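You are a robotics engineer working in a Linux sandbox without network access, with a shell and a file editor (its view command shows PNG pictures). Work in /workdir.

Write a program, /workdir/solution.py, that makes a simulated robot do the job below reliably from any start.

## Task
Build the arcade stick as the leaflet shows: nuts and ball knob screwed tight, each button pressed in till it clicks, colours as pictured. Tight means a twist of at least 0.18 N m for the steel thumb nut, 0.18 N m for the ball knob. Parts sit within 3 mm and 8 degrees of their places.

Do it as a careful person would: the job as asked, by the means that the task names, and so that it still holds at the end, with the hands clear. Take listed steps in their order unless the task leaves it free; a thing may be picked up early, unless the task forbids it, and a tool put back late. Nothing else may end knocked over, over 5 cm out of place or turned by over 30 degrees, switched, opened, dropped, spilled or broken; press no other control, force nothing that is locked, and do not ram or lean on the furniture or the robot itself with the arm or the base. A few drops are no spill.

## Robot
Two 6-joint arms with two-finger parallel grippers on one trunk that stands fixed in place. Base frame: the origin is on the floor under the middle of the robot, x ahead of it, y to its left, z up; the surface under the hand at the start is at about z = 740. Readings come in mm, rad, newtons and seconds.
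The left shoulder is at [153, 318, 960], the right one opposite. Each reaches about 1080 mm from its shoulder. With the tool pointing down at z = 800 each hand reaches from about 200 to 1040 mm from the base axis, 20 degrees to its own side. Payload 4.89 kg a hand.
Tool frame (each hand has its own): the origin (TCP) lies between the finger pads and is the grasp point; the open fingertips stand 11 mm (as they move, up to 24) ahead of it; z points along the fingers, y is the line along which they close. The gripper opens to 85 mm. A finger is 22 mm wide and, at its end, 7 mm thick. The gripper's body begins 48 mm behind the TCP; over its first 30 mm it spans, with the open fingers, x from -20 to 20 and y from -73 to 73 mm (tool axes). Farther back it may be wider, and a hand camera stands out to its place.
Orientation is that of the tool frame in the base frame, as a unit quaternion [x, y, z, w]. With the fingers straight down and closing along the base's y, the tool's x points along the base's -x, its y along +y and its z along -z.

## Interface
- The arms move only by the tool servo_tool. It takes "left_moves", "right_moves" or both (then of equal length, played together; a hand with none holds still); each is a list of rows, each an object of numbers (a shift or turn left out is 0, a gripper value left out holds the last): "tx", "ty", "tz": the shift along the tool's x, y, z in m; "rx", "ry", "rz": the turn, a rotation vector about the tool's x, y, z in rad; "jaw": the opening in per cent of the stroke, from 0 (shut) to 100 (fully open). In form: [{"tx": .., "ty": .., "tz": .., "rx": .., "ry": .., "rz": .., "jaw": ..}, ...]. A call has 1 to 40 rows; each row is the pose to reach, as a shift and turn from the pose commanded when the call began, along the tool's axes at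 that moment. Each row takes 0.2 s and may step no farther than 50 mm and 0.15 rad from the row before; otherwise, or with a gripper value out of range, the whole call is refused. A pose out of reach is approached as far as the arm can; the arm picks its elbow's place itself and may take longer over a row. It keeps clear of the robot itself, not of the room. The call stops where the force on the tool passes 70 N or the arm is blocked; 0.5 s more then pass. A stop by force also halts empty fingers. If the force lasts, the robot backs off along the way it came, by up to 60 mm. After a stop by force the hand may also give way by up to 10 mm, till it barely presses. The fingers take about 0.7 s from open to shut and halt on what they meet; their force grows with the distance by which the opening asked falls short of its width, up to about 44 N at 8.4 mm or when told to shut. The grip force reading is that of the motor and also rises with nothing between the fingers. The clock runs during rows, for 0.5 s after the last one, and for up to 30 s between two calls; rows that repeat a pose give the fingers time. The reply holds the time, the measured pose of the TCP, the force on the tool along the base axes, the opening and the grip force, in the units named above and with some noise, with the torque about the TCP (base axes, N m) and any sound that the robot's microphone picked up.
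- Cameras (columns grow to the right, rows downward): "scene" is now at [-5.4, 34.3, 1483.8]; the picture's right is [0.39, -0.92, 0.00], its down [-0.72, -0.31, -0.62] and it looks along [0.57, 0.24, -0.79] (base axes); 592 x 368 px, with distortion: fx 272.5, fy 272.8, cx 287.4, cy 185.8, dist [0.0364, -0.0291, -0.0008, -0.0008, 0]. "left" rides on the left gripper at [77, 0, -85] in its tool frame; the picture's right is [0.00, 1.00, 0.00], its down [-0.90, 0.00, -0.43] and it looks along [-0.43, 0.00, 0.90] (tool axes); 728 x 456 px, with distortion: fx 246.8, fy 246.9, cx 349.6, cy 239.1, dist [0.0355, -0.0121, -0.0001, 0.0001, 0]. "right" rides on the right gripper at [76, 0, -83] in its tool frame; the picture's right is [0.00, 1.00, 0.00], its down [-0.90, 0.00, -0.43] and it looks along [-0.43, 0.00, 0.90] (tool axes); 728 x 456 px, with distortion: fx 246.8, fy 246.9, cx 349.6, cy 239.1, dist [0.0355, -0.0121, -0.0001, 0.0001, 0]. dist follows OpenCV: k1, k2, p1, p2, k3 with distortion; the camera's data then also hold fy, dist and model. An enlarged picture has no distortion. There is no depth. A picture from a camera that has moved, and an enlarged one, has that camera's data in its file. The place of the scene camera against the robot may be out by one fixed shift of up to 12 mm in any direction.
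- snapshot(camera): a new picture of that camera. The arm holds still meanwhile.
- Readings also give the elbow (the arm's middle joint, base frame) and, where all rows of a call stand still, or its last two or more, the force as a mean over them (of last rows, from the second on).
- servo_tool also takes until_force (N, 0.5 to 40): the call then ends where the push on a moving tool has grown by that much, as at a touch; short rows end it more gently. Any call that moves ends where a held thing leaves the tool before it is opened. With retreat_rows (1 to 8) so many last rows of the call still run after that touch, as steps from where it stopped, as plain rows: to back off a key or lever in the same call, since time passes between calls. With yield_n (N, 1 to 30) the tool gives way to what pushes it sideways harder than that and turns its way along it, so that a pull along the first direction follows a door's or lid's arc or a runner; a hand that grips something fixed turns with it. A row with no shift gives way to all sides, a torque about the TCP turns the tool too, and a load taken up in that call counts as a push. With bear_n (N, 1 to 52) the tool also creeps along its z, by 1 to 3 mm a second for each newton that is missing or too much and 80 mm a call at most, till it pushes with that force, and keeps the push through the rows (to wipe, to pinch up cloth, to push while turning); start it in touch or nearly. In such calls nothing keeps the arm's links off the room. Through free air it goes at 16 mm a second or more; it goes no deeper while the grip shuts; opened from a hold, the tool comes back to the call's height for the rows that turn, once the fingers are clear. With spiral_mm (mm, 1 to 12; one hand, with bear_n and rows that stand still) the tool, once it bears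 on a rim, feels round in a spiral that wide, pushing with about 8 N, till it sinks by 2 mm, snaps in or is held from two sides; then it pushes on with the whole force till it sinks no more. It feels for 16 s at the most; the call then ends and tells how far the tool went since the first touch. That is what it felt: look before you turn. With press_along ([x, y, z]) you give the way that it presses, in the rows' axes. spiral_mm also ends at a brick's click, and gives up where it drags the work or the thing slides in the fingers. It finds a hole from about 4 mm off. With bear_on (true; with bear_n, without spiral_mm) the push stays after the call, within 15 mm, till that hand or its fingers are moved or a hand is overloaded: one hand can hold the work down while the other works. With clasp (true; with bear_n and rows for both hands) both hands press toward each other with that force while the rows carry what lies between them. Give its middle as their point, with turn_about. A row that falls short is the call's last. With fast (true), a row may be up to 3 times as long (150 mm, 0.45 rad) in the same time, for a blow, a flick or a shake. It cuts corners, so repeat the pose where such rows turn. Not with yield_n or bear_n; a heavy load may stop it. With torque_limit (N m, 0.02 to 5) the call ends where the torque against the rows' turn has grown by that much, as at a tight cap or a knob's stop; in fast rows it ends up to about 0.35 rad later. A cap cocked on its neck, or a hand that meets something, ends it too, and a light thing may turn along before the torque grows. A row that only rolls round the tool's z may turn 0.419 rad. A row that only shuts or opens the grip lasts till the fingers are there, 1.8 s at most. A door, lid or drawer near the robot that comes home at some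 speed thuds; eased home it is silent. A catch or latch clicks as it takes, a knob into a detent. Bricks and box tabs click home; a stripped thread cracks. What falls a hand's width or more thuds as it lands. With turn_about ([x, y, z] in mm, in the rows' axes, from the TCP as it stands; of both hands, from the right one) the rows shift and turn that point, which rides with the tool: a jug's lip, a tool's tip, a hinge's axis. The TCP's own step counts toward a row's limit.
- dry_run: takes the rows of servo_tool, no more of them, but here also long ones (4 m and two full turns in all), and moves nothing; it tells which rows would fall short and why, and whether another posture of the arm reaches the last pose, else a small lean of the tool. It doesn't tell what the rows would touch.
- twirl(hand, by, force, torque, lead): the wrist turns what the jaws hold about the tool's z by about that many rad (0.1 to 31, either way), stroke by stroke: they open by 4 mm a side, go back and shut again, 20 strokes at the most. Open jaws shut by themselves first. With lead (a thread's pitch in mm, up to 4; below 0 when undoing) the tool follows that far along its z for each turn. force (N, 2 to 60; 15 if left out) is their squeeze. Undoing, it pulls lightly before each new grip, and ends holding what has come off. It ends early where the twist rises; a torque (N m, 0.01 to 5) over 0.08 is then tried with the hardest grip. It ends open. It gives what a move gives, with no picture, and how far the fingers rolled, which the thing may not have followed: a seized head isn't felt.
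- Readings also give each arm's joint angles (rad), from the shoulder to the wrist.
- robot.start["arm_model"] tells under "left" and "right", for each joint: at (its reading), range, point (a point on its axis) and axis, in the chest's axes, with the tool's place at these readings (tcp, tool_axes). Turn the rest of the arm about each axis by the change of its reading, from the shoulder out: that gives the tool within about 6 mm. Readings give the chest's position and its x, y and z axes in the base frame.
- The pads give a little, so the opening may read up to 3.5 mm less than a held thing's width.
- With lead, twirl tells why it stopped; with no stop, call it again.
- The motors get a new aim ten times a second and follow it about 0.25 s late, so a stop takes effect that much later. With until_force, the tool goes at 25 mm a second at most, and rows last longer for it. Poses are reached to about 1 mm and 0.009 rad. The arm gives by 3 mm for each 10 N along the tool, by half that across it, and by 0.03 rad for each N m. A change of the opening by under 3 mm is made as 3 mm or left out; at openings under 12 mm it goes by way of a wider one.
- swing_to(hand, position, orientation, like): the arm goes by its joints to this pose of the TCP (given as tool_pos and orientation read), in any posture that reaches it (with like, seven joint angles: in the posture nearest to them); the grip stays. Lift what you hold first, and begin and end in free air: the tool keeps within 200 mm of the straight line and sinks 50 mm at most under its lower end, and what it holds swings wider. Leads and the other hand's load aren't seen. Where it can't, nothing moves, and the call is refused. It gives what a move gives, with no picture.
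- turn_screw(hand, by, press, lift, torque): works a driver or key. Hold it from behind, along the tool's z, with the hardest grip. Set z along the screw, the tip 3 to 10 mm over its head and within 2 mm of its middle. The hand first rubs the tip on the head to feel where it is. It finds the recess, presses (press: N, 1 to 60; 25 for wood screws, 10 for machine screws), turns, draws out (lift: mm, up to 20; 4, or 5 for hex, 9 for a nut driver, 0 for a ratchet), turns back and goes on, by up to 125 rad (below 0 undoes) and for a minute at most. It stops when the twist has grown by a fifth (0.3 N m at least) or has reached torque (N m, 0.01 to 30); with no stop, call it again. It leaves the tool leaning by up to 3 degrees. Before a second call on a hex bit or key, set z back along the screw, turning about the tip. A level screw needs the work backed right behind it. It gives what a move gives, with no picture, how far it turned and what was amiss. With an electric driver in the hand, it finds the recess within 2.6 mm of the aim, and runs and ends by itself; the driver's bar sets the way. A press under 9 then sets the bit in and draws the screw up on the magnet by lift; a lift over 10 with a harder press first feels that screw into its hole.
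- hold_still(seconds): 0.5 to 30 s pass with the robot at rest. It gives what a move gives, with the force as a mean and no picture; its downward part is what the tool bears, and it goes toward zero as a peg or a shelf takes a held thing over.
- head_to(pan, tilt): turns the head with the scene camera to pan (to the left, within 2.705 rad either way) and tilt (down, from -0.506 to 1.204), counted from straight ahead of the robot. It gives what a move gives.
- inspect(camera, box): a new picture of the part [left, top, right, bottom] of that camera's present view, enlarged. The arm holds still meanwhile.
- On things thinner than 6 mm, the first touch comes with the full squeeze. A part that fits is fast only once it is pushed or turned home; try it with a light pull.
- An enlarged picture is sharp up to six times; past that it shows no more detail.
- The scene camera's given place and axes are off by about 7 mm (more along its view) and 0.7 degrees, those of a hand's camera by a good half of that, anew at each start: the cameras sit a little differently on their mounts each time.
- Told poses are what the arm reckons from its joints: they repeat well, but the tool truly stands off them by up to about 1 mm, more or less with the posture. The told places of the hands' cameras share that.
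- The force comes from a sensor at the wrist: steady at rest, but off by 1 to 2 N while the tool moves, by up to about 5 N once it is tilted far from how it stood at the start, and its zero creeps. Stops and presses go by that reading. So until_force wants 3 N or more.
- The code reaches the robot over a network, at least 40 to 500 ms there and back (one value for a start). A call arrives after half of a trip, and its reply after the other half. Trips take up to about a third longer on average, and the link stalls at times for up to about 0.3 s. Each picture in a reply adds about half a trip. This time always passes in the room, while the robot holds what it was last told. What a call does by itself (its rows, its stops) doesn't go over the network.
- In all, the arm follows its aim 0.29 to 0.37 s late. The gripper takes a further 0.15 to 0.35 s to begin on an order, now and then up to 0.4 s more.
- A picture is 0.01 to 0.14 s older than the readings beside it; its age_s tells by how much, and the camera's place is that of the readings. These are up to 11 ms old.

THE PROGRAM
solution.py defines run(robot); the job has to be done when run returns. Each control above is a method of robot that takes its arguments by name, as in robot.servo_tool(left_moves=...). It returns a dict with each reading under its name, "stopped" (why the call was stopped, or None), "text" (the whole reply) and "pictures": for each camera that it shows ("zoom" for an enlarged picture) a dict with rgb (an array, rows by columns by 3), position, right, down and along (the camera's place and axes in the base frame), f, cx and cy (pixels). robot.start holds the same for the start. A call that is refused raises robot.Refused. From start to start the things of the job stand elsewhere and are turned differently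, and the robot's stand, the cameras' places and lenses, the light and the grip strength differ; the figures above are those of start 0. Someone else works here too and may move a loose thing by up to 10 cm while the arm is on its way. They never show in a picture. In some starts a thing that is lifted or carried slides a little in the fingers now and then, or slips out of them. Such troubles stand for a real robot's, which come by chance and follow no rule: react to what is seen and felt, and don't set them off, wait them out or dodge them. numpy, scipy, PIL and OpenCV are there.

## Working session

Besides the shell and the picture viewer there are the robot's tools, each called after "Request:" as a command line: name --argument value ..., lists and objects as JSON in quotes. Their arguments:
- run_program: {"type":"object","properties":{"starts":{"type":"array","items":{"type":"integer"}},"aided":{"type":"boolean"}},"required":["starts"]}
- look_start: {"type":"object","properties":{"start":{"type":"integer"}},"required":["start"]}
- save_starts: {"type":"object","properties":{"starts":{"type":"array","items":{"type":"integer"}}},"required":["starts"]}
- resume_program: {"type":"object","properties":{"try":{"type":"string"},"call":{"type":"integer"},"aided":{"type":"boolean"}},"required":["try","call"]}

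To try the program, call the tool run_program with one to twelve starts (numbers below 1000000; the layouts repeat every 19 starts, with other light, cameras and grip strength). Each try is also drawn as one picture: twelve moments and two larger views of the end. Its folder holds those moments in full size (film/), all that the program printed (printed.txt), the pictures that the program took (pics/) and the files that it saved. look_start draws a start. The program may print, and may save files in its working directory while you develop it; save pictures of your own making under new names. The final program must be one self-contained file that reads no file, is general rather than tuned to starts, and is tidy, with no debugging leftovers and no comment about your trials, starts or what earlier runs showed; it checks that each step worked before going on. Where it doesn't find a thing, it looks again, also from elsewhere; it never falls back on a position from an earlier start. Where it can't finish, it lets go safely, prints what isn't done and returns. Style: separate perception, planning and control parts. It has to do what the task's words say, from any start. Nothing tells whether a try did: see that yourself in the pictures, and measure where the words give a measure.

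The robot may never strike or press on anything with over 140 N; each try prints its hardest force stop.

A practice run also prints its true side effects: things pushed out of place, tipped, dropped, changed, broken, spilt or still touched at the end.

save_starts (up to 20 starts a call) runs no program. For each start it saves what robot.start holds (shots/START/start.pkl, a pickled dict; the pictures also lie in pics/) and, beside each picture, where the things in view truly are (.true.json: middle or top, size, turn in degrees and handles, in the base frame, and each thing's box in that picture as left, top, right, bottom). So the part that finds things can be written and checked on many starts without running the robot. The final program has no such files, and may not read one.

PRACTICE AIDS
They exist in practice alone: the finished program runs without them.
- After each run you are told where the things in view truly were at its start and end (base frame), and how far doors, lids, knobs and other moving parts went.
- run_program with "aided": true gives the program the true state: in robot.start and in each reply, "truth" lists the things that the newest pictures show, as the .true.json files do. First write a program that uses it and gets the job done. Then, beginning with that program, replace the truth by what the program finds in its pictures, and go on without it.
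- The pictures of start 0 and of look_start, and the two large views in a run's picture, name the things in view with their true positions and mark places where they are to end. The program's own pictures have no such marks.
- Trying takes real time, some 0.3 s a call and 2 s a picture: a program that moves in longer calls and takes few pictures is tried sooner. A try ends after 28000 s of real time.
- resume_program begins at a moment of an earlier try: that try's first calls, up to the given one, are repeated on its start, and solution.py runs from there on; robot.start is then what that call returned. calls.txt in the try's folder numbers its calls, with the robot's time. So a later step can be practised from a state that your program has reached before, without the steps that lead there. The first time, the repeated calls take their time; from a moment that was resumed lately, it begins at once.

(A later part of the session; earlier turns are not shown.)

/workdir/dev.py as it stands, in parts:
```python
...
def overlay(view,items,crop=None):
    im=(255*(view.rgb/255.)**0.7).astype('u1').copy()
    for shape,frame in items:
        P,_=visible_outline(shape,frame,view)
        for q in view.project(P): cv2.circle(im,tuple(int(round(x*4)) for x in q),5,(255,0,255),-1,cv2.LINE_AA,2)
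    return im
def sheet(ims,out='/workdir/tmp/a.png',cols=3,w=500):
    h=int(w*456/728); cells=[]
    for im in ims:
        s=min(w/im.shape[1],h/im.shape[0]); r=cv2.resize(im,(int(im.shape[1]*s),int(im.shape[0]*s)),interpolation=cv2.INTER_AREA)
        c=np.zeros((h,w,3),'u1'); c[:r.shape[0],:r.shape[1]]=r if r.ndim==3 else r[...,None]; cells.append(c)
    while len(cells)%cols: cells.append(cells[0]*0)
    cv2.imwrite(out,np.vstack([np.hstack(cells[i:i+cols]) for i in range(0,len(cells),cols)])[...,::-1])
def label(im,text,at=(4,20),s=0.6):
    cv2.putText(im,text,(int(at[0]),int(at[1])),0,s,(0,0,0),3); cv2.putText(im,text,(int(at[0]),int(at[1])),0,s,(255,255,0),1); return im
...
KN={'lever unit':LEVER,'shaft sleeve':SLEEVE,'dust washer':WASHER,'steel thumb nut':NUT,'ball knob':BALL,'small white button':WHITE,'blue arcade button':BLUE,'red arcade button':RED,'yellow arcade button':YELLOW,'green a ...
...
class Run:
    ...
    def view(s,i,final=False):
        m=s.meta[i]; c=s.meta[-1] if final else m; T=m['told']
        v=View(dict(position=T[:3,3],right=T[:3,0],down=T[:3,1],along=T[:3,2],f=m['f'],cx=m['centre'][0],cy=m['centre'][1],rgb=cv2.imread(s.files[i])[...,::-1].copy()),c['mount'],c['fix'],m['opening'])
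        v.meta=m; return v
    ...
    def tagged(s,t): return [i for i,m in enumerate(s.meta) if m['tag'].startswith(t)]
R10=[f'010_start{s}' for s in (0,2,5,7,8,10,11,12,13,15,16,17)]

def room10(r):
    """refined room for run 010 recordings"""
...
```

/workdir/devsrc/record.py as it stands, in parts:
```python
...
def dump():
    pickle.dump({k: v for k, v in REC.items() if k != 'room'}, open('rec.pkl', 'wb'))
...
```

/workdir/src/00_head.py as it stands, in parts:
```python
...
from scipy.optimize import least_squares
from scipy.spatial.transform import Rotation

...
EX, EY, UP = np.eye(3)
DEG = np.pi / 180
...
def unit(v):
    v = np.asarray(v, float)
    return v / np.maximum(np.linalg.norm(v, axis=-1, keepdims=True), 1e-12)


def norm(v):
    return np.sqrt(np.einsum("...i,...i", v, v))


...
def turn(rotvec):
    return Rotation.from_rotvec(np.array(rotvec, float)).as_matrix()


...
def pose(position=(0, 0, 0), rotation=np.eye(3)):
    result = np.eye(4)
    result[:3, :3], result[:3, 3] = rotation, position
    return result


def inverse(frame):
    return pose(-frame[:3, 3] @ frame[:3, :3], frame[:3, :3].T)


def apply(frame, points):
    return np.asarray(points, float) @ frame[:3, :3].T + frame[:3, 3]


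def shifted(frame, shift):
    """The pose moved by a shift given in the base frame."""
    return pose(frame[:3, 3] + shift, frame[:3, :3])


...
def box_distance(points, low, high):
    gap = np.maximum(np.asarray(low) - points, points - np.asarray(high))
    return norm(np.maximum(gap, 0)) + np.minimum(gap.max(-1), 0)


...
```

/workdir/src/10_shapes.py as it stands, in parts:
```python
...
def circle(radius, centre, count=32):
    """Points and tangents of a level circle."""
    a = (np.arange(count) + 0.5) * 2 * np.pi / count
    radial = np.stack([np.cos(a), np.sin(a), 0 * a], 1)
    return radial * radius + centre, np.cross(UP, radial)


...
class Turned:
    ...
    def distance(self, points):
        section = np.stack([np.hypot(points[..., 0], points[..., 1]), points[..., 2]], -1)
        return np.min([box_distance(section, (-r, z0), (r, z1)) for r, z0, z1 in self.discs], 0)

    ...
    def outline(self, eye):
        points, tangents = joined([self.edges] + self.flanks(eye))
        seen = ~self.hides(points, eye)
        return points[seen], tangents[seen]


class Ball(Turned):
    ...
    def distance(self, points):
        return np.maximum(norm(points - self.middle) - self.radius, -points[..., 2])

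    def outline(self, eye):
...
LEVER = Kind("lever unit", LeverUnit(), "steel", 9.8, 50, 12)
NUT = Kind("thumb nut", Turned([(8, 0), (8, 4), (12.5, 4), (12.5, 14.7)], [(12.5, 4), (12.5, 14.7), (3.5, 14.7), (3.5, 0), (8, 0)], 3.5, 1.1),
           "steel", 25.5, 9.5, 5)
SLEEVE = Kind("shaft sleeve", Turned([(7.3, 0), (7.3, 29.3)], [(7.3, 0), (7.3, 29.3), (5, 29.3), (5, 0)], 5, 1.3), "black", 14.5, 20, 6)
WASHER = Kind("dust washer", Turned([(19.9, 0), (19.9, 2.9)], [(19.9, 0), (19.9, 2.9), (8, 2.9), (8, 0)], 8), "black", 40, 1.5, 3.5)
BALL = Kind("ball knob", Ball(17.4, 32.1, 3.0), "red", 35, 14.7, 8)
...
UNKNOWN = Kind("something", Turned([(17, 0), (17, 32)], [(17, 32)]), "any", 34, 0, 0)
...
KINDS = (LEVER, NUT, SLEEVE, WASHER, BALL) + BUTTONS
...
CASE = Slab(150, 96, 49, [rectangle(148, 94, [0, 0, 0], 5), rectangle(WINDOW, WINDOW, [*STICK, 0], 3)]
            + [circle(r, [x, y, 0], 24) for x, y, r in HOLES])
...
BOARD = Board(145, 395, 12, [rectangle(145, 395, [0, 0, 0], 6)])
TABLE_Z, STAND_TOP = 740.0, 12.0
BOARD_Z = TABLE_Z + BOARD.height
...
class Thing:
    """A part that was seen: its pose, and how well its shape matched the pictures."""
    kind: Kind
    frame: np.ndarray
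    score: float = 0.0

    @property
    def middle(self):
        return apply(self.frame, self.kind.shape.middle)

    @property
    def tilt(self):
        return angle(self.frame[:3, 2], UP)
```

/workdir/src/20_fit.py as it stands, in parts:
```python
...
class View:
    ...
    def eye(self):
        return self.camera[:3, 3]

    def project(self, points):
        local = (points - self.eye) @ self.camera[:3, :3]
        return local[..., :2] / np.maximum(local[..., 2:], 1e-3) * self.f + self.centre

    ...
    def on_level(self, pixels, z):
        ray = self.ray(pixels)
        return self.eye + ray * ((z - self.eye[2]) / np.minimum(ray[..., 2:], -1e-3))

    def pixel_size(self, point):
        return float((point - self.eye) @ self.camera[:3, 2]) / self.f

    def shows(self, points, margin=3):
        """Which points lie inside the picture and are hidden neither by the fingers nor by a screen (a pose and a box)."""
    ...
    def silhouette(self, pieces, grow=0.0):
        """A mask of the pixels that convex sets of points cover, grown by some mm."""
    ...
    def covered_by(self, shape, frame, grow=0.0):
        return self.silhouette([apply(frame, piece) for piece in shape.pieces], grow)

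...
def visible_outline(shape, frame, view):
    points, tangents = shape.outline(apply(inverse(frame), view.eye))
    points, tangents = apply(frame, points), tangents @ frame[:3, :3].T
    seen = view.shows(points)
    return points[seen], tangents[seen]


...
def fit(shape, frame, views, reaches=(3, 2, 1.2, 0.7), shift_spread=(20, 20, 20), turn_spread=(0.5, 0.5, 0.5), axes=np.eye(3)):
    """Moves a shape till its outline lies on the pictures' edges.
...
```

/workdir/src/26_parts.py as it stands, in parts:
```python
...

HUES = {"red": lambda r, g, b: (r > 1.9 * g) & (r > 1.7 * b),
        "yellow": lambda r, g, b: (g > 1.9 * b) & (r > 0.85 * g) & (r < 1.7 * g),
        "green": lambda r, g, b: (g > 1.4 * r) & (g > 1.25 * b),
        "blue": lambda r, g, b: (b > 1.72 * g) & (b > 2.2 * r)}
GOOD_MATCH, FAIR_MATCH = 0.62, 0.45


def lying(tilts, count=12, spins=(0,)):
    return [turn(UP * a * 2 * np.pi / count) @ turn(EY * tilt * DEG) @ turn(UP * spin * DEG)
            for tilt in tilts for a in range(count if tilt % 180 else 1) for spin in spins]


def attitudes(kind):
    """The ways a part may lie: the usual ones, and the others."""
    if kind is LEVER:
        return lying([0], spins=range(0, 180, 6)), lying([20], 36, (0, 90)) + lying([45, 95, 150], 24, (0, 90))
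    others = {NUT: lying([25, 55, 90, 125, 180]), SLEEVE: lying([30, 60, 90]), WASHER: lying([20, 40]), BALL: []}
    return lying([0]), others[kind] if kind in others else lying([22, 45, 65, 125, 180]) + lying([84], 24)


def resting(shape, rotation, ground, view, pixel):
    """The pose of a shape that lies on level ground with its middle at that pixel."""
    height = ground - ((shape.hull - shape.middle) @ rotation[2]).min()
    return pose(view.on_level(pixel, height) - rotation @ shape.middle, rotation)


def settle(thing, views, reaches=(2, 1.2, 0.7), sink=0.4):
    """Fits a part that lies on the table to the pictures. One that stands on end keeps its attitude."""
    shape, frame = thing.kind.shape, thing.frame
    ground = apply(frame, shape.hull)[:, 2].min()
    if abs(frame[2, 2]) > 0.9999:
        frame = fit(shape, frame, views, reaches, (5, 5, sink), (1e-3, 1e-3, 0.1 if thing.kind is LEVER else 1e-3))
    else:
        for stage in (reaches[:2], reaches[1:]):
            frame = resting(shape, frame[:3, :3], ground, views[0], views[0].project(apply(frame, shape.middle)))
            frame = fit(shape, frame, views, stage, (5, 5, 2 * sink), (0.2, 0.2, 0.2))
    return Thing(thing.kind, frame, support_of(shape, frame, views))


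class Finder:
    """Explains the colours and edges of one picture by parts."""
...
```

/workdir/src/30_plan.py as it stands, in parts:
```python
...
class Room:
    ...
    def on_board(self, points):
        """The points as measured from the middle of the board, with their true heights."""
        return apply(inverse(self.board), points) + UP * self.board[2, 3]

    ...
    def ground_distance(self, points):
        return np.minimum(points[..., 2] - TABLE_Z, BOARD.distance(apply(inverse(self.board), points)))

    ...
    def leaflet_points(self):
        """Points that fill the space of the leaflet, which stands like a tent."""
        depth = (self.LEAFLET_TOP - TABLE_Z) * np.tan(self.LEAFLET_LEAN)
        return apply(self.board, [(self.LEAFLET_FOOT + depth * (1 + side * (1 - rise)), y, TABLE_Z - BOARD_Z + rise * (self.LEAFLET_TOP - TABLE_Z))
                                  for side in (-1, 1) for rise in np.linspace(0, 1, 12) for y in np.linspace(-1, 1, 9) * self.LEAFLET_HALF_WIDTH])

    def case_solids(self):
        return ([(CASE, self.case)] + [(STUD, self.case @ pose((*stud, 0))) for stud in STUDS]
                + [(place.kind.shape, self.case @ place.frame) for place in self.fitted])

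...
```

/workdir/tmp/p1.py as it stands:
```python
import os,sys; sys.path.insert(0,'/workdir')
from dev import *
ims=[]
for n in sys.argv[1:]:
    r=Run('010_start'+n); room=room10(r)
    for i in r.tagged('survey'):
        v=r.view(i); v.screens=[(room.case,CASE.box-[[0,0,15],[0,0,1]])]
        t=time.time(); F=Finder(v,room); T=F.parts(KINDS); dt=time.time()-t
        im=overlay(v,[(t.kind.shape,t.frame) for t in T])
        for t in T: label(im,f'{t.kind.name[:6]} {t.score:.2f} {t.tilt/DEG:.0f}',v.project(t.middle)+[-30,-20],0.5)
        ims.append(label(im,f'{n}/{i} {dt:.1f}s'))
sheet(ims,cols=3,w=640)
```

View /workdir/tmp/a.png

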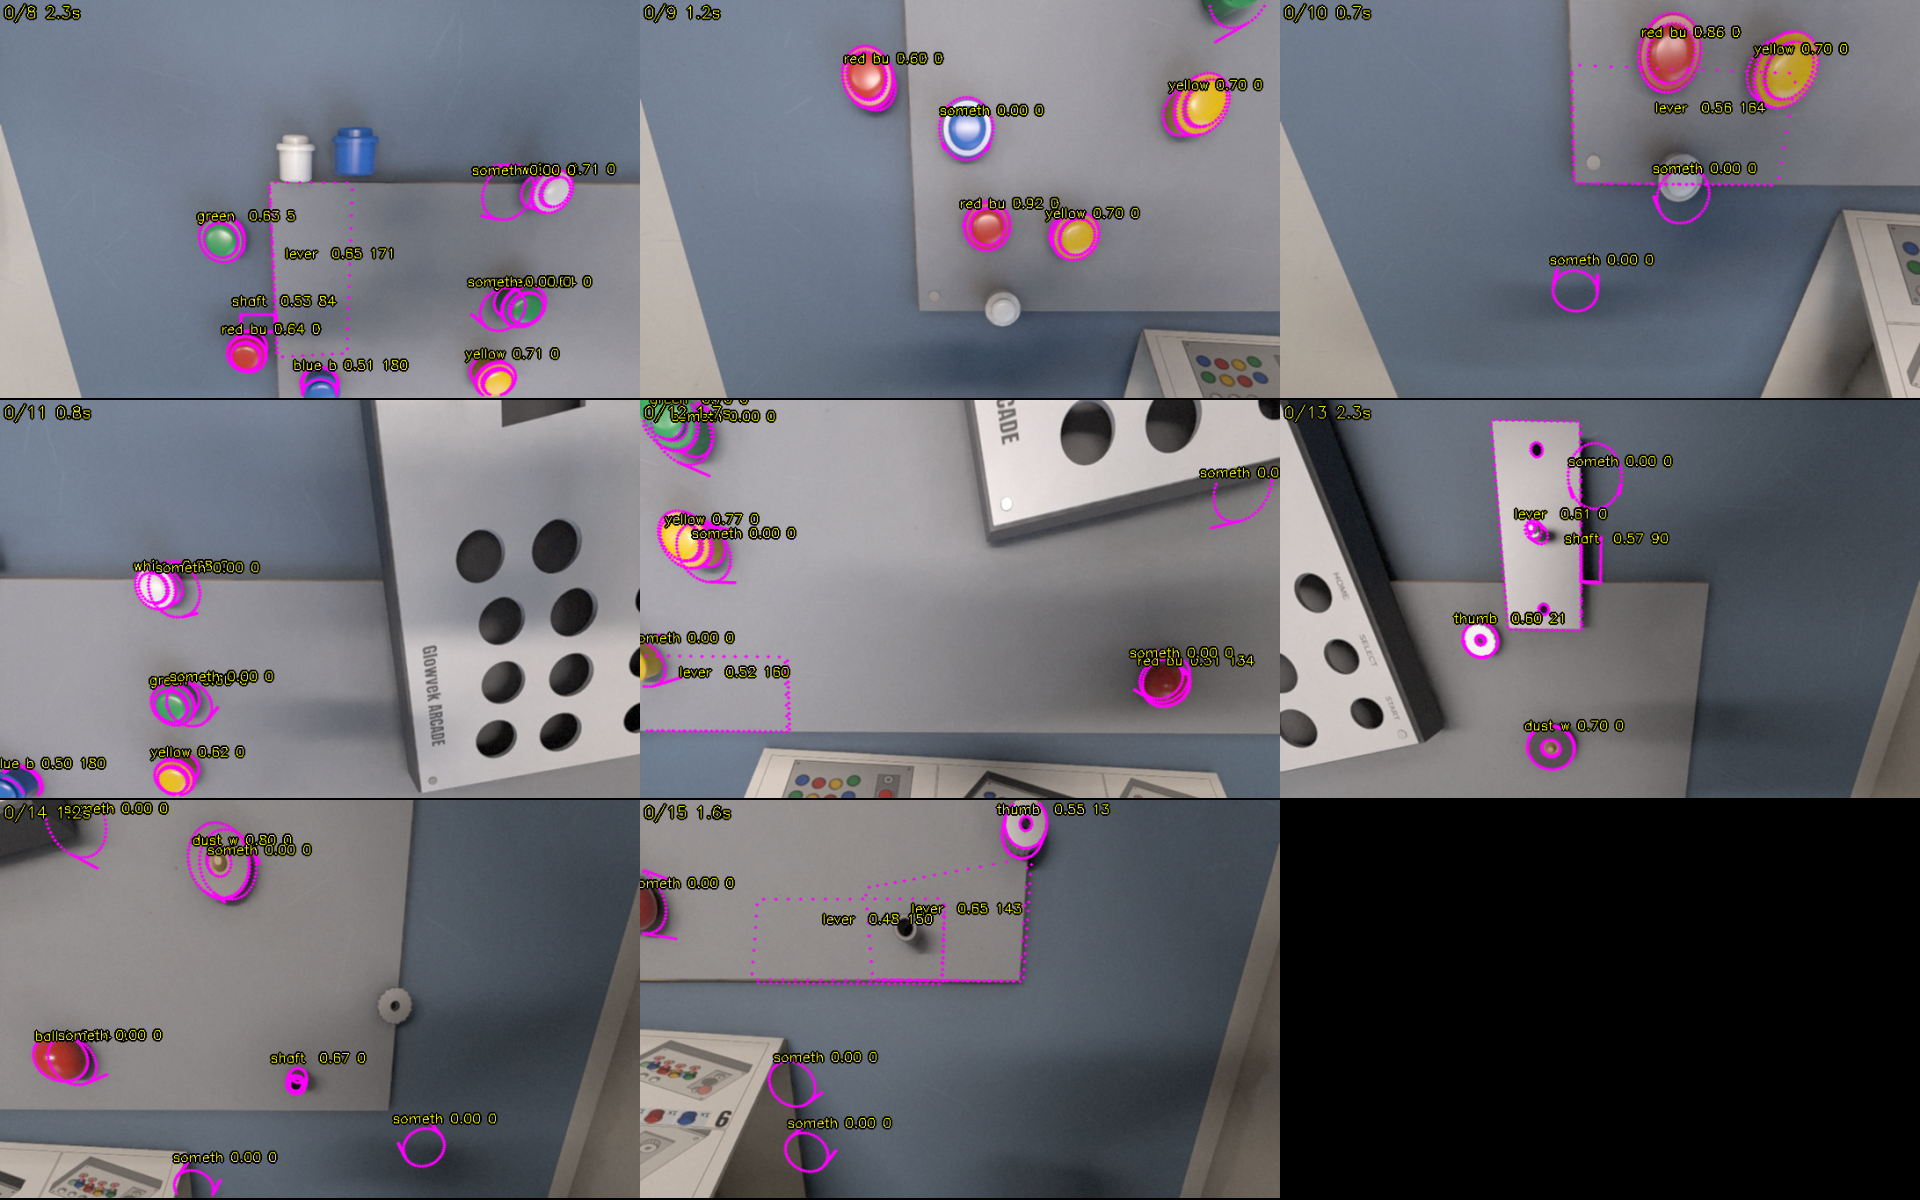

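```bash
cd /workdir && cat > tmp/e1.py <<'E'
import os,sys; sys.path.insert(0,'/workdir')
from dev import *
def grad(im,s):
    g=cv2.GaussianBlur(im,(0,0),s); gx,gy=(cv2.Sobel(g,cv2.CV_32F,dx,1-dx,scale=1/8) for dx in (1,0)); return gx,gy
def edges(v,s=1.1):
    im=np.sqrt(v.rgb.astype(np.float32)+8)
    gx,gy=grad(im,s); cx,cy=grad(im,s*3)
    xx,xy,yy=(gx*gx).sum(2),(gx*gy).sum(2),(gy*gy).sum(2)
    mag=np.hypot(xx-yy,2*xy)**.5; a=0.5*np.arctan2(2*xy,xx-yy)
    coarse=np.sqrt((cx*cx+cy*cy).sum(2))
    grain=np.median(np.sqrt(xx+yy))
    st=np.maximum(mag-coarse,0)
    dx,dy=(np.clip(3000*mag*f(a),-3e4,3e4).astype(np.int16) for f in (np.cos,np.sin))
    ridge=cv2.Canny(dx,dy,1,2,L2gradient=True)>0
    return st*ridge,grain
ims=[]
for a in sys.argv[1:]:
    n,i=a.split('/'); r=Run('010_start'+n); v=r.view(int(i)); st,grain=edges(v)
    k=st/grain; im=np.zeros_like(v.rgb); im[k>1.2]=(0,0,200); im[k>1.8]=(0,160,0); im[k>2.6]=(255,255,0); im[k>4]=(255,255,255)
    ims+=[label(v.rgb.copy(),f'{a} {grain:.3f}'),im]
sheet(ims,cols=2,w=728)
E
python3 tmp/e1.py 0/9 0/14 0/13 15/9
```

```text
(no output)
```

View /workdir/tmp/a.png

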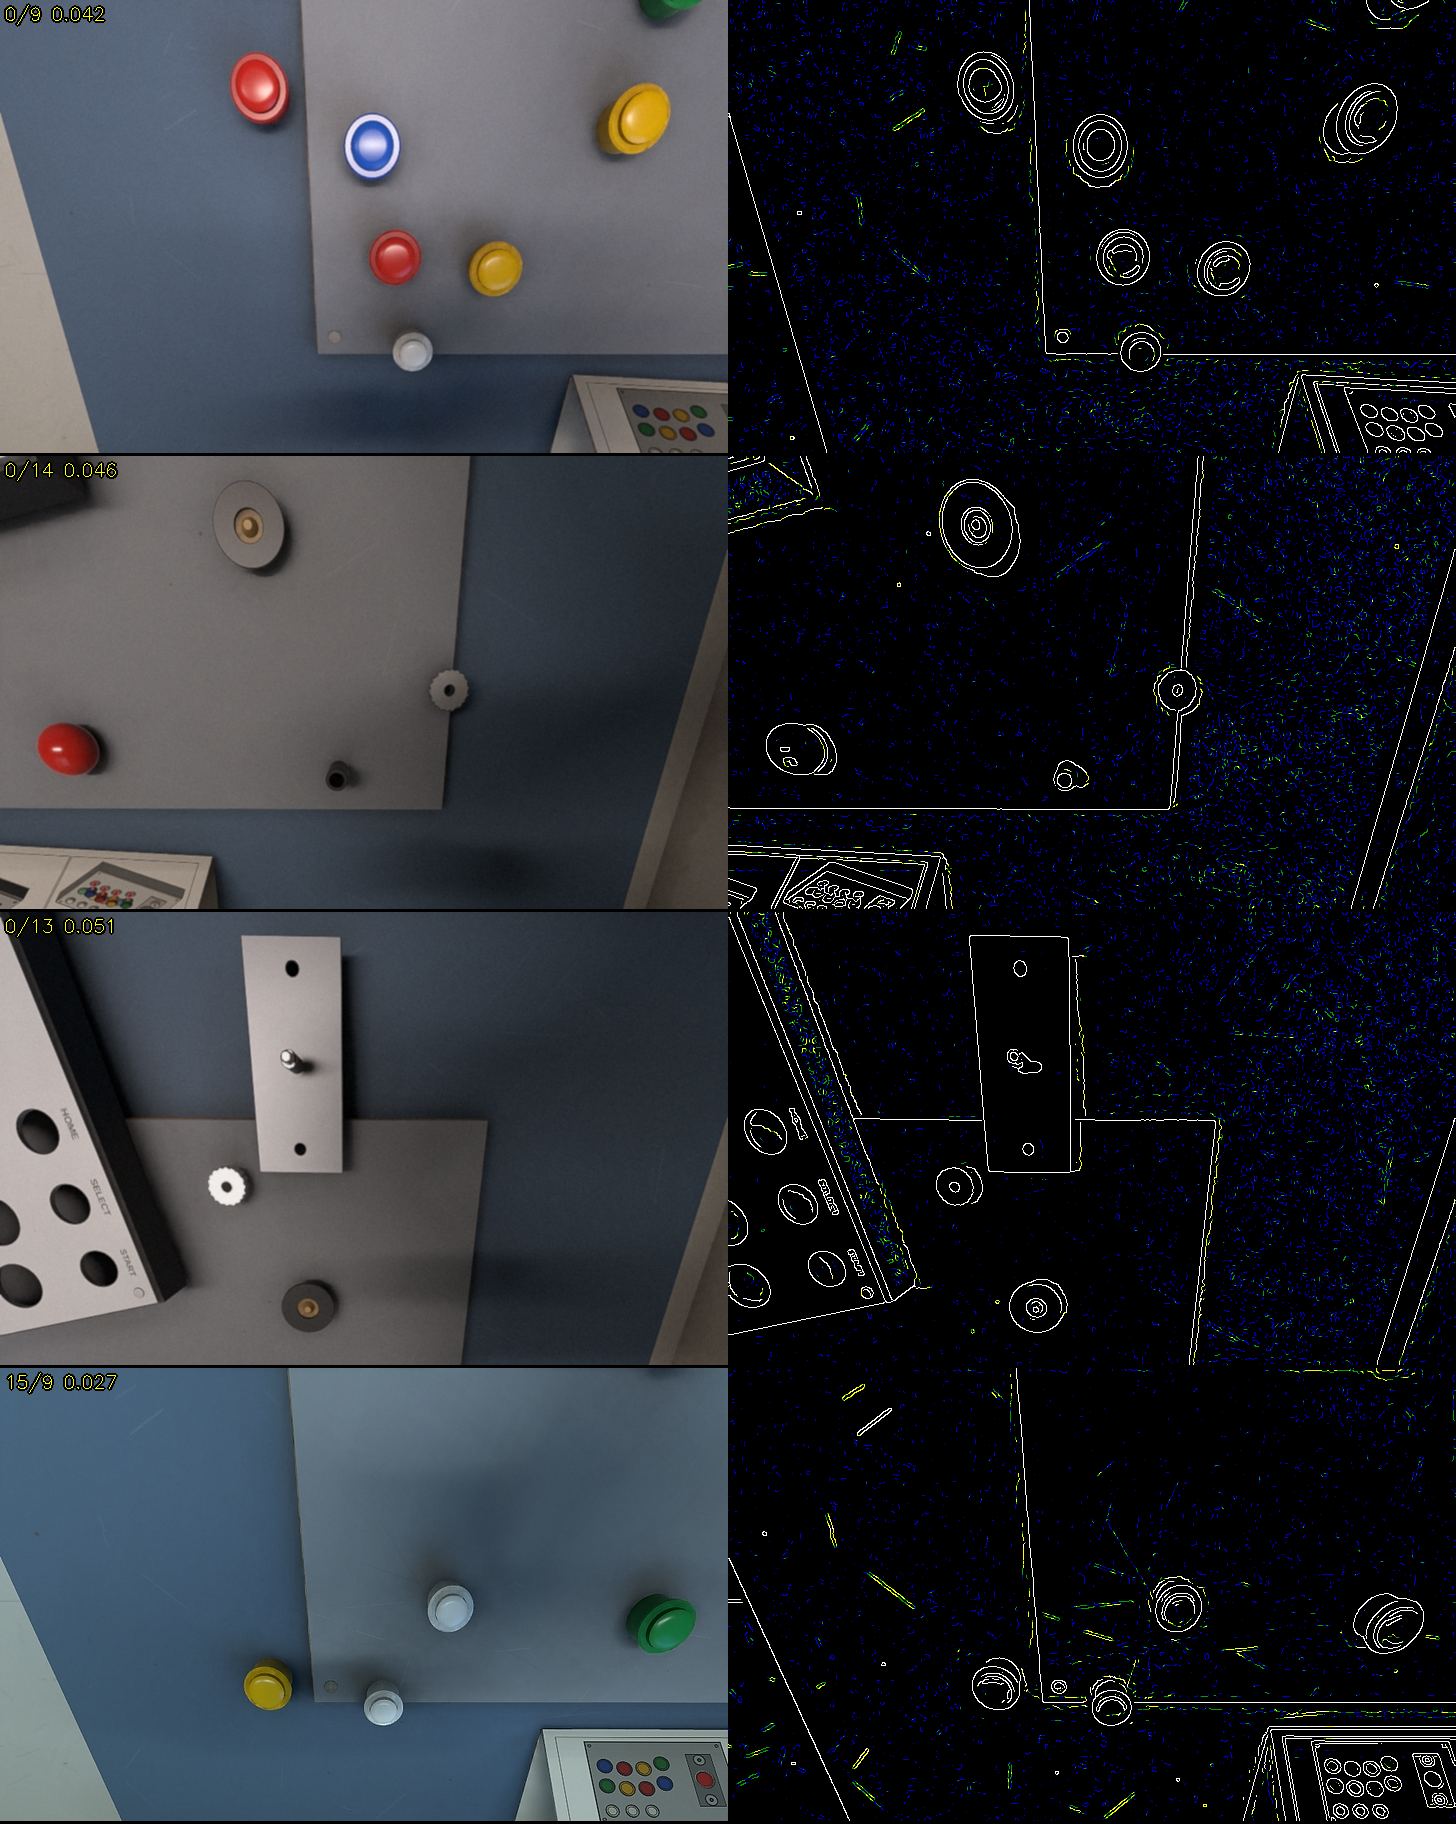

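```bash
cd /workdir && python3 - <<'E'
s=open('src/26_parts.py').read()
head=s[:s.index('HUES = ')]
new=head+'''HUES = {"red": lambda r, g, b: (r > 1.9 * g) & (r > 1.7 * b),
        "yellow": lambda r, g, b: (g > 1.9 * b) & (r > 0.8 * g) & (r < 1.7 * g),
        "green": lambda r, g, b: (g > 1.4 * r) & (g > 1.2 * b),
        "blue": lambda r, g, b: (b > 1.62 * g) & (b > 2.2 * r)}
GOOD_MATCH, FAIR_MATCH = 0.7, 0.5


def lying(tilts, count=12, spins=(0,)):
    return [turn(UP * a * 2 * np.pi / count) @ turn(EY * tilt * DEG) @ turn(UP * spin * DEG)
            for tilt in tilts for a in range(count if tilt % 180 else 1) for spin in spins]


def attitudes(kind):
    """The ways a part may lie: the usual ones, and the others."""
    if kind is LEVER:
        return lying([0], spins=range(0, 180, 5)), lying([20], 36, (0, 90)) + lying([45, 95], 24, (0, 90))
    others = {NUT: lying([25, 55, 90, 125, 180]), SLEEVE: lying([30, 60]) + lying([90], 24), WASHER: lying([20, 40]), BALL: []}
    return lying([0]), others[kind] if kind in others else lying([22, 45, 65, 125, 180]) + lying([84], 24)


def resting(shape, rotation, ground, view, pixel):
    """The pose of a shape that lies on level ground with its middle at that pixel."""
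    height = ground - ((shape.hull - shape.middle) @ rotation[2]).min()
    return pose(view.on_level(pixel, height) - rotation @ shape.middle, rotation)


def settle(kind, frame, views, reaches=(2, 1.2, 0.7), sink=0.4):
    """Fits a part that lies on the table to the pictures. One that stands on end keeps its attitude."""
    shape = kind.shape
    if abs(frame[2, 2]) > 0.9999:
        return fit(shape, frame, views, reaches, (5, 5, sink), (1e-3, 1e-3, 0.1 if kind is LEVER else 1e-3))
    ground = apply(frame, shape.hull)[:, 2].min()
    for stage in (reaches[:2], reaches[1:]):
        frame = resting(shape, frame[:3, :3], ground, views[0], views[0].project(apply(frame, shape.middle)))
        frame = fit(shape, frame, views, stage, (5, 5, 2 * sink), (0.2, 0.2, 0.2))
    return frame


def sharp_edges(view):
    """The pixels that lie on sharp edges, and the way each edge runs. The soft edges of shadows are left out."""
    image, tensors = np.sqrt(view.rgb.astype(np.float32) + 8), []
    for blur in (1.1, 3.3):
        gx, gy = (cv2.Sobel(cv2.GaussianBlur(image, (0, 0), blur), cv2.CV_32F, dx, 1 - dx, scale=1 / 8) for dx in (1, 0))
        tensors.append(((gx * gx).sum(2), (gx * gy).sum(2), (gy * gy).sum(2)))
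    (xx, xy, yy), coarse = tensors
    across, slope = 0.5 * np.arctan2(2 * xy, xx - yy), np.hypot(xx - yy, 2 * xy) ** 0.5
    sharpness = (slope - np.sqrt(coarse[0] + coarse[2])) / (np.median(np.sqrt(xx + yy)) + 0.02)
    ridges = cv2.Canny(*(np.clip(3000 * slope * part(across), -3e4, 3e4).astype(np.int16) for part in (np.cos, np.sin)), 1, 2, L2gradient=True)
    _, chains = cv2.connectedComponents(((ridges > 0) & (sharpness > 2.0)).astype(np.uint8))
    rows, columns = np.nonzero(np.isin(chains, chains[sharpness > 3.5]) & (chains > 0))
    return np.stack([columns, rows], 1), np.stack([-np.sin(across[rows, columns]), np.cos(across[rows, columns])], 1)


def agreement(pixels, ways, other_pixels, other_ways, slack, gap):
    """For each bit of a curve, from 0 to 1, how well it lies on another curve whose bits are up to gap apart."""
    if len(other_pixels) == 0:
        return np.zeros(len(pixels))
    features = [np.column_stack([p, 4 * w[:, 0] * w[:, 1], 2 * (w[:, 0] ** 2 - w[:, 1] ** 2)]) for p, w in ((pixels, ways), (other_pixels, other_ways))]
    nearest = cKDTree(features[1]).query(features[0])[1]
    offset, way = pixels - other_pixels[nearest], other_ways[nearest]
    aside = offset[:, 0] * way[:, 1] - offset[:, 1] * way[:, 0]
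    return np.exp(-0.5 * (aside / slack) ** 2) * (abs((offset * way).sum(1)) < gap) * (abs((ways * way).sum(1)) > 0.82)


class Finder:
    """Explains the edges and colours of one picture by parts."""

    LEVEL, CELL, BINS, SPAN = 770.0, 0.8, 8, 330.0

    def __init__(self, view, room):
        self.view, self.room = view, room
        r, g, b = np.moveaxis(cv2.GaussianBlur(view.rgb.astype(np.float32), (0, 0), 1.2) + 4, -1, 0)
        self.hues = {name: test(r, g, b) for name, test in HUES.items()}
        self.light = (r + g + b) / 3
        self.free = self.open_table()
        self.origin = view.on_level(view.size / 2, self.LEVEL)[:2] - self.SPAN
        self.pixels, self.ways = sharp_edges(view)
        self.keep(self.free[self.pixels[:, 1], self.pixels[:, 0]] & ~self.on_board_edge())
        self.closeness = self.closeness_maps()

    def keep(self, chosen):
        self.pixels, self.ways = self.pixels[chosen], self.ways[chosen]

    def open_table(self):
        """The pixels that show the mat or the board."""
        view, room = self.view, self.room
        points = view.on_level(np.stack(np.meshgrid(*(np.arange(1.5, size, 4) for size in view.size)), -1), TABLE_Z)
        local = room.on_board(points)
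        free = ((local[..., :2] > room.MAT[0]) & (local[..., :2] < room.MAT[1])).all(-1) & (unit(view.eye - points)[..., 2] > 0.4)
        free &= view.shows(points.reshape(-1, 3), -5).reshape(free.shape)
        free = cv2.erode(cv2.resize(free.astype(np.uint8), tuple(view.size), interpolation=cv2.INTER_NEAREST), np.ones((5, 5), np.uint8)) > 0
        free &= ~view.silhouette([room.leaflet_points()], 3)
        for shape, frame in room.case_solids():
            free &= ~view.covered_by(shape, frame, 2.5)
        return free

    def on_board_edge(self):
        """Which edges are those of the board and of the shadow at its foot."""
        found = np.zeros(len(self.pixels), bool)
        for z in (BOARD_Z, BOARD_Z - 4, BOARD_Z - 8, TABLE_Z):
            local, ahead = (self.room.on_board(self.view.on_level(p, z))[:, :2] for p in (self.pixels, self.pixels + self.ways))
            outside, near = box_distance(local, *BOARD.box[:, :2]), abs(abs(local) - BOARD.box[1, :2]) < 7
            found |= (outside > -2.5) & (outside < (6 if z == TABLE_Z else 2.5)) & (near & (abs(unit(ahead - local)) < 0.25)).any(1)
        return found

    def cells(self, points):
        """Where the eye's rays through these points meet the finder's grid."""
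        ray = points - self.view.eye
        return ((self.view.eye + ray * (self.LEVEL - self.view.eye[2]) / ray[..., 2:])[..., :2] - self.origin) / self.CELL

    def bins(self, start, end):
        return np.round(np.arctan2(*(end - start).T[::-1]) * self.BINS / np.pi).astype(int) % self.BINS

    def closeness_maps(self):
        """For each direction, how close each cell of the grid lies to an edge that runs that way."""
        cells, ahead = (self.cells(self.view.on_level(p, self.LEVEL)) for p in (self.pixels, self.pixels + self.ways))
        bins, (x, y), size = self.bins(cells, ahead), np.round(cells).astype(int).T, int(2 * self.SPAN / self.CELL)
        maps = np.zeros((self.BINS, size, size), np.float32)
        steps = [(np.exp(-0.5 * (np.hypot(i, j) * self.CELL / 1.2) ** 2) * weight, i, j, aside)
                 for i in range(-3, 4) for j in range(-3, 4) for aside, weight in ((0, 1), (-1, 0.7), (1, 0.7))]
        for value, i, j, aside in sorted(steps):
            maps[(bins + aside) % self.BINS, np.clip(x + i, 0, size - 1), np.clip(y + j, 0, size - 1)] = value
        return maps

    def slide(self, shape, frame, reach):
        """Slides a shape over the table to where its outline meets most edges. Gives the share that does, and the pose."""
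        points, tangents = shape.outline(apply(inverse(frame), self.view.eye))
        stride = 1 + len(points) // 90
        points, tangents = apply(frame, points[::stride]), tangents[::stride] @ frame[:3, :3].T
        cells, span, step = self.cells(points), int(reach / self.CELL), 1 + int(reach > 25)
        bins, corner = self.bins(cells, self.cells(points + tangents)), np.round(cells).astype(int) - span
        inside = ((corner >= 0) & (corner + 2 * span < self.closeness.shape[1])).all(1)
        if not inside.any():
            return 0.0, frame
        windows = np.lib.stride_tricks.sliding_window_view(self.closeness, (2 * span + 1,) * 2, (1, 2))[..., ::step, ::step]
        shares = windows[bins[inside], corner[inside, 0], corner[inside, 1]].sum(0) / len(points)
        best = np.unravel_index(shares.argmax(), shares.shape)
        scale = (apply(frame, shape.middle)[2] - self.view.eye[2]) / (self.LEVEL - self.view.eye[2])
        return float(shares[best]), shifted(frame, np.append((np.array(best) * step - span) * self.CELL * scale, 0))

    def grounds(self, kind, pixel, reach):
        """The heights at which a part seen at this pixel may stand."""
        edge = box_distance(self.room.on_board(self.view.on_level(pixel, BOARD_Z + 10))[:2], *BOARD.box[:, :2])
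        levels = [BOARD_Z] * bool(edge < reach + 12) + [TABLE_Z] * bool(edge > -reach - 12)
        return levels + [BOARD_Z + STAND_TOP] * (kind is WASHER and BOARD_Z in levels)

    def judge(self, kind, frame):
        """The part in that pose, with the share of its outline that shows as edges and the length of edge that it explains."""
        view, thing = self.view, Thing(kind, frame)
        points, tangents = visible_outline(kind.shape, frame, view)
        pixels = view.project(points)
        shown = self.free[pixels[:, 1].astype(int), pixels[:, 0].astype(int)]
        if shown.sum() > 10:
            ways, scale = unit(view.project(points + 0.1 * tangents) - pixels), view.pixel_size(thing.middle)
            slack, near = max(0.65 / scale, 1.2), (abs(self.pixels - pixels.mean(0)) < np.ptp(pixels, axis=0)).all(1)
            edges = self.pixels[near], self.ways[near]
            thing.score = float(agreement(pixels[shown], ways[shown], *edges, slack, 2.5).mean())
            thing.evidence = thing.score * scale * float(agreement(*edges, pixels, ways, slack, 1 + 2.2 / scale).sum())
        return thing

    def looks_right(self, thing):
        """Whether a part has the colour of its kind, shows well enough, and neither floats nor is sunk into the board."""
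        shape, view = thing.kind.shape, self.view
        hull, covered = apply(thing.frame, shape.hull), view.covered_by(shape, thing.frame)
        if (covered & self.free).sum() < 0.6 * covered.sum() or view.shows(hull).mean() < 0.7:
            return False
        if not -3 < self.room.ground_distance(hull).min() < 3 + STAND_TOP * (thing.kind is WASHER):
            return False
        shares = {colour: mask[covered & self.free].mean() for colour, mask in self.hues.items()}
        if thing.kind.colour in HUES:
            return shares[thing.kind.colour] >= max(0.2, *shares.values())
        around = view.covered_by(shape, thing.frame, 12) & ~view.covered_by(shape, thing.frame, 3)
        contrast = np.median(self.light[covered]) / np.median(self.light[around])
        return max(shares.values()) < 0.25 and {"white": contrast > 0.9, "black": contrast < 1.5}.get(thing.kind.colour, True)

    def explain(self, kinds, pixel, extent):
        """The part that best explains a patch of edges, or None."""
        found = []
        for unusual in (0, 1):
            for kind in kinds:
                reach = float(np.clip(extent / 2 - kind.shape.radius / 2, 9, 45)) + 20 * (kind is LEVER and extent < 125)
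                tries = [self.slide(kind.shape, resting(kind.shape, rotation, ground, self.view, pixel), reach)
                         for rotation in attitudes(kind)[unusual] for ground in self.grounds(kind, pixel, reach)]
                for share, frame in sorted(tries, key=lambda item: -item[0])[:4 if unusual else 3]:
                    if share > 0.3:
                        frame = settle(kind, self.slide(kind.shape, frame, 4)[1], [self.view], (3, 2, 1.2, 0.7)[kind is not LEVER:])
                        thing = self.judge(kind, frame)
                        if thing.score > FAIR_MATCH and self.looks_right(thing):
                            found.append(thing)
            found.sort(key=lambda thing: -thing.evidence * (1.15 if thing.tilt < DEG else 1))
            if found and found[0].score > GOOD_MATCH and 2.6 * found[0].kind.shape.radius + found[0].kind.shape.height > extent:
                break
        return found[0] if found else None

    def patches(self):
        """The clusters of edges that are big enough for a part, the biggest first: their edges, middle and extent."""
        mask = np.zeros(self.free.shape, np.uint8)
        mask[self.pixels[:, 1], self.pixels[:, 0]] = 1
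        labels = cv2.connectedComponents(cv2.dilate(mask, np.ones((7, 7), np.uint8)))[1][self.pixels[:, 1], self.pixels[:, 0]]
        counts = np.bincount(labels)
        for label in np.argsort(-counts)[:(counts > 30).sum()]:
            pixels = self.pixels[labels == label].astype(np.float32)
            middle, radius = cv2.minEnclosingCircle(pixels)
            scale = self.view.pixel_size(self.view.on_level(np.array(middle), self.LEVEL))
            if min(cv2.minAreaRect(pixels)[1]) * scale > 11.5 and len(pixels) * scale > 40:
                yield labels == label, np.array(middle), 2 * radius * scale

    def suspects(self, kinds, patch, extent):
        """The kinds whose size and colour fit a patch of edges."""
        inside = cv2.fillConvexPoly(np.zeros(self.free.shape, np.uint8), cv2.convexHull(self.pixels[patch].astype(np.int32)), 1) > 0
        shares = {colour: mask[inside & self.free].mean() for colour, mask in self.hues.items()}
        plain = sum(shares.values()) < 0.35 or extent > 62
        return [kind for kind in kinds if extent > kind.shape.radius and (shares[kind.colour] > 0.04 if kind.colour in HUES else plain)]

    def parts(self, kinds=KINDS, near=None, within=0.0):
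        """The parts that the picture shows, and what else stands there; if asked, only those near a point."""
        things, others = [], []
        while True:
            patch, pixel, extent = next(self.patches(), (None, None, None))
            if patch is None:
                return things + [other for other in others if all(t.kind.shape.distance(apply(inverse(t.frame), other.middle)) > 20 for t in things)]
            point = self.view.on_level(pixel, BOARD_Z + 10)
            if near is not None and norm((point - near)[:2]) > within + extent / 2:
                self.keep(~patch)
                continue
            thing = self.explain(self.suspects(kinds, patch, extent), pixel, extent)
            covered = thing and self.view.covered_by(thing.kind.shape, thing.frame, 2.5)
            if thing and covered[self.pixels[patch, 1], self.pixels[patch, 0]].any():
                things.append(thing)
                self.free &= ~covered
                self.keep(~covered[self.pixels[:, 1], self.pixels[:, 0]])
                self.closeness = self.closeness_maps()
            else:
                if 18 < extent < 70 and patch.sum() * self.view.pixel_size(point) > 2.2 * extent:
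                    others.append(Thing(UNKNOWN, resting(UNKNOWN.shape, np.eye(3), float(self.room.ground(point)), self.view, pixel)))
                self.keep(~patch)


'''
open('src/26_parts.py','w').write(new)
s=open('src/00_head.py').read()
s=s.replace("from scipy.spatial.transform","from scipy.spatial import cKDTree\nfrom scipy.spatial.transform")
open('src/00_head.py','w').write(s)
s=open('src/10_shapes.py').read()
s=s.replace("    score: float = 0.0\n","    score: float = 0.0\n    evidence: float = 0.0\n")
open('src/10_shapes.py','w').write(s)
E
python3 tmp/p1.py 0
```

```text
(no output)
```

View /workdir/tmp/a.png

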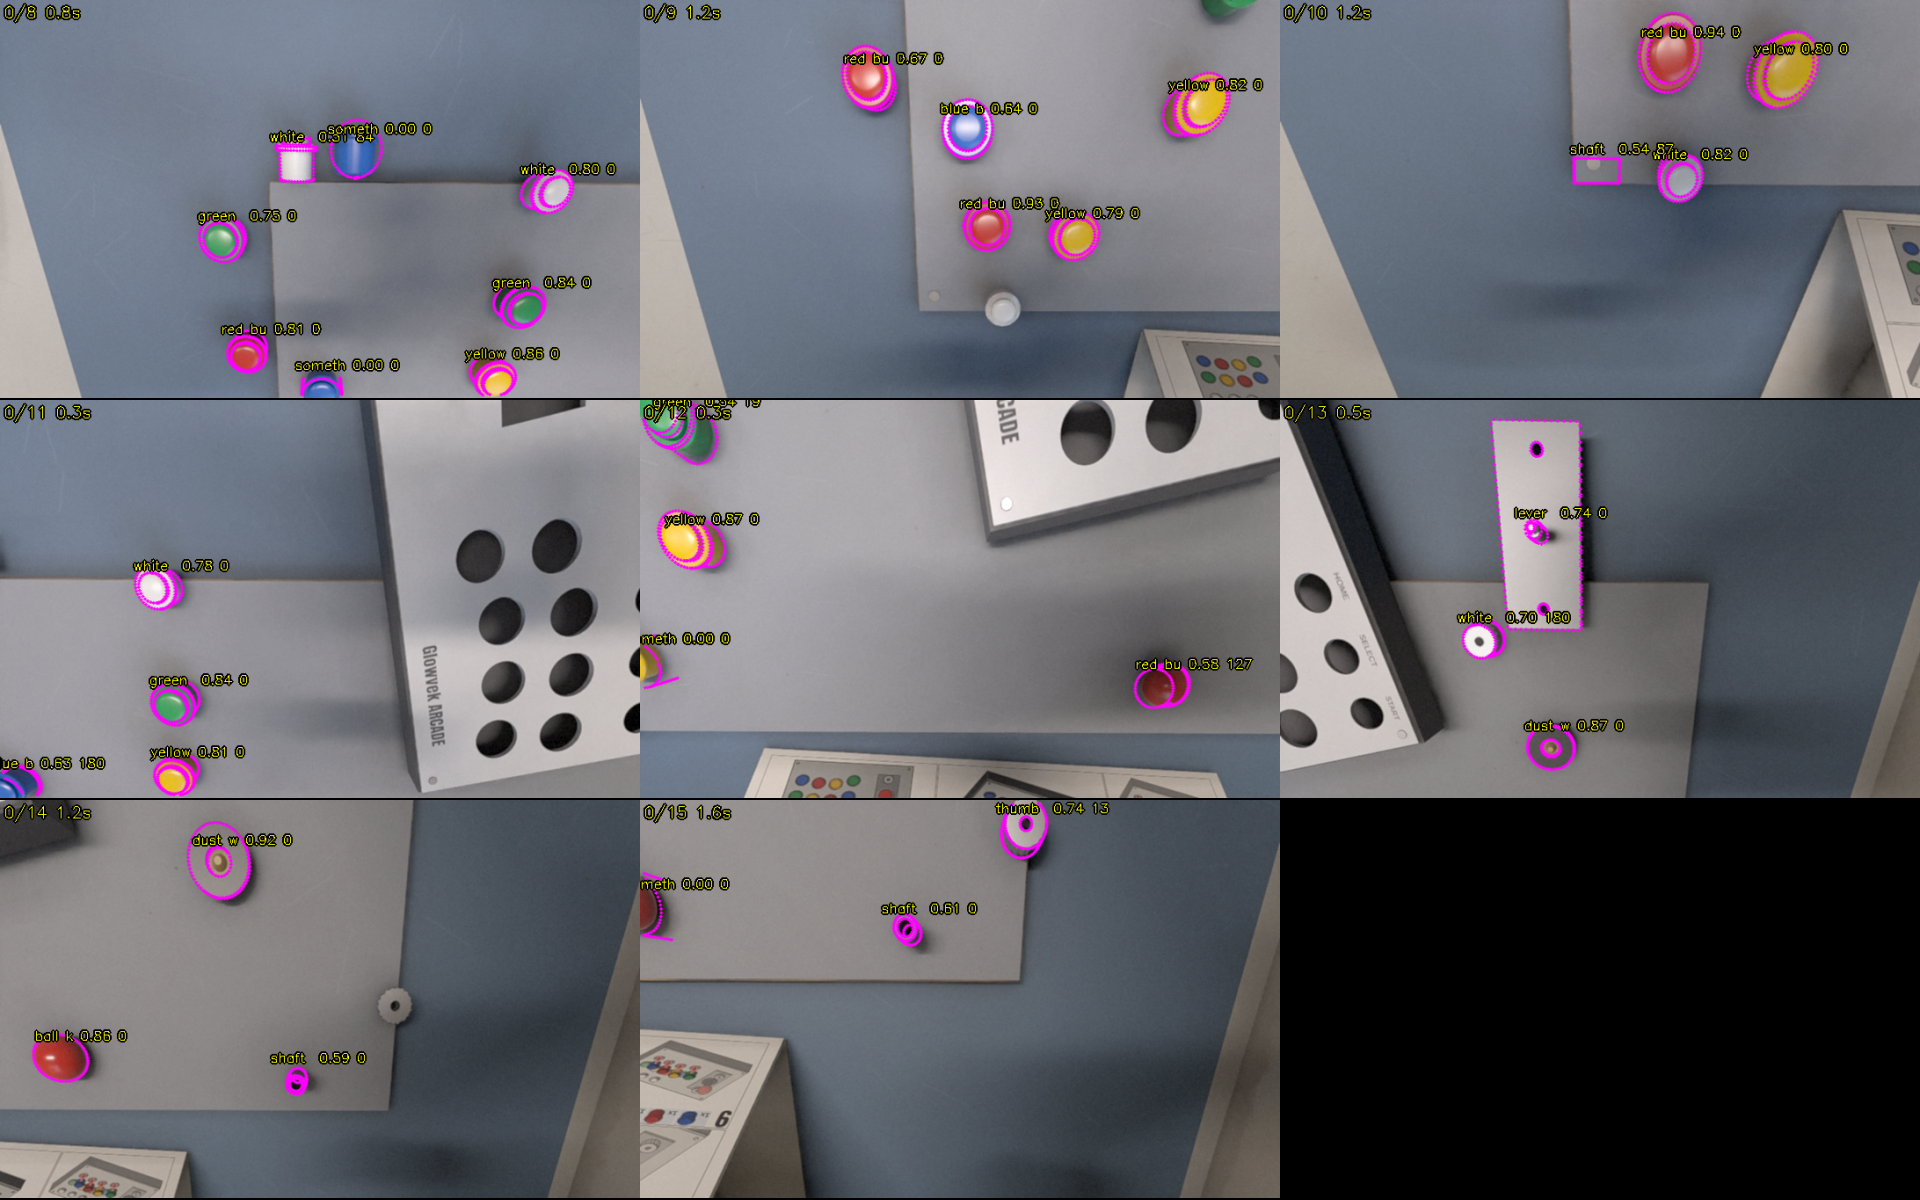

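```bash
cd /workdir && cat > tmp/p2.py <<'E'
import os,sys; os.environ['OPENBLAS_NUM_THREADS']='1'; sys.path.insert(0,'/workdir')
from dev import *
cv2.setNumThreads(1)
from multiprocessing import Pool
from collections import Counter
TAG=sys.argv[1]
def job(n):
    r=Run(n); room=room10(r) if n.startswith('010') else None; out=[]; C=Counter()
    for i in r.tagged(TAG):
        m=r.meta[i]
        if m['f']>600: continue
        v=r.view(i); v.screens=[(room.case,CASE.box-[[0,0,15],[0,0,1]])]
        truth=[t for t in m['truth'] if t['name'] in KN]; near=None
        if TAG=='look':
            near=np.array(eval(m['tag'][m['tag'].index('['):]))
        t0=time.time(); T=Finder(v,room).parts(KINDS,near,25); C['time']+=time.time()-t0; C['views']+=1
        def bad(why,c):
            im=overlay(v,[(t.kind.shape,t.frame) for t in T]); p=v.project(np.array(c,float)); k=int((85 if 'lever' in why else 42)/v.pixel_size(np.array(c,float)))
            cr=lambda im:cv2.resize(cv2.getRectSubPix(im,(2*k,2*k),tuple(map(float,p))),(190,190),interpolation=cv2.INTER_CUBIC)
            out.append(label(label(np.hstack([cr(overlay(v,[])),cr(im)]),f'{n[9:]}/{i}',s=0.5),why,(4,182),0.45))
        for t in truth:
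            c=np.array(t['centre'],float); k=KN[t['name']]
            if near is not None and norm(c-near)>15: continue
            ring=c+circle(k.shape.radius+2,[0,0,0],12)[0]
            if not v.shows(np.vstack([ring+UP*12,ring-UP*5]),8).all() or unit(v.eye-c)[2]<0.6: continue
            C['n']+=1; hit=[x for x in T if norm(x.middle-c)<(18 if x.kind is not LEVER else 30)]
            if not hit: C['miss']+=1; bad(f"miss {t['name'][:12]} {t['tilt']}",c); continue
            x=hit[0]; d=x.middle-c
            if x.kind is UNKNOWN: C['unk']+=1; bad(f"unk {t['name'][:12]} {t['tilt']}",c)
            elif x.kind is not k: C['kind']+=1; bad(f"{t['name'][:10]} as {x.kind.name[:8]} {x.score:.2f} {x.tilt/DEG:.0f}",c)
            elif (k is not BALL and abs(x.tilt/DEG-t['tilt'])>12) or (k is not LEVER and norm(d)>5): C['pose']+=1; bad(f"{t['name'][:10]} tilt {x.tilt/DEG:.0f}/{t['tilt']} d{norm(d):.0f} s{x.score:.2f}",c)
            else: C['ok']+=1
        for x in T:
            if not any(norm(x.middle-t['centre'])<(25 if x.kind is not UNKNOWN else 35) for t in truth) and v.shows(x.middle[None],30)[0]:
                C['false'+('u' if x.kind is UNKNOWN else '')]+=1
                if x.kind is not UNKNOWN: bad(f'false {x.kind.name[:8]} {x.score:.2f} {x.tilt/DEG:.0f}',x.middle)
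    return out,C
with Pool(2) as p: R=p.map(job,['010_start'+a for a in sys.argv[2:]] or R10,1)
print({k:round(x) for k,x in sum((c for _,c in R),Counter()).items()})
ims=[im for o,_ in R for im in o]; pickle.dump(ims,open('tmp/bad.pkl','wb'))
ims=ims[:40]
while len(ims)%5: ims.append(ims[0]*0)
cv2.imwrite('tmp/a.png',np.vstack([np.hstack(ims[i:i+5]) for i in range(0,len(ims),5)])[...,::-1])
E
time python3 tmp/p2.py look
```

```text
{'time': 117, 'views': 287, 'n': 248, 'ok': 230, 'pose': 6, 'false': 17, 'miss': 11, 'kind': 1}
real	1m6.914s
user	2m2.203s
sys	0m3.560s
```

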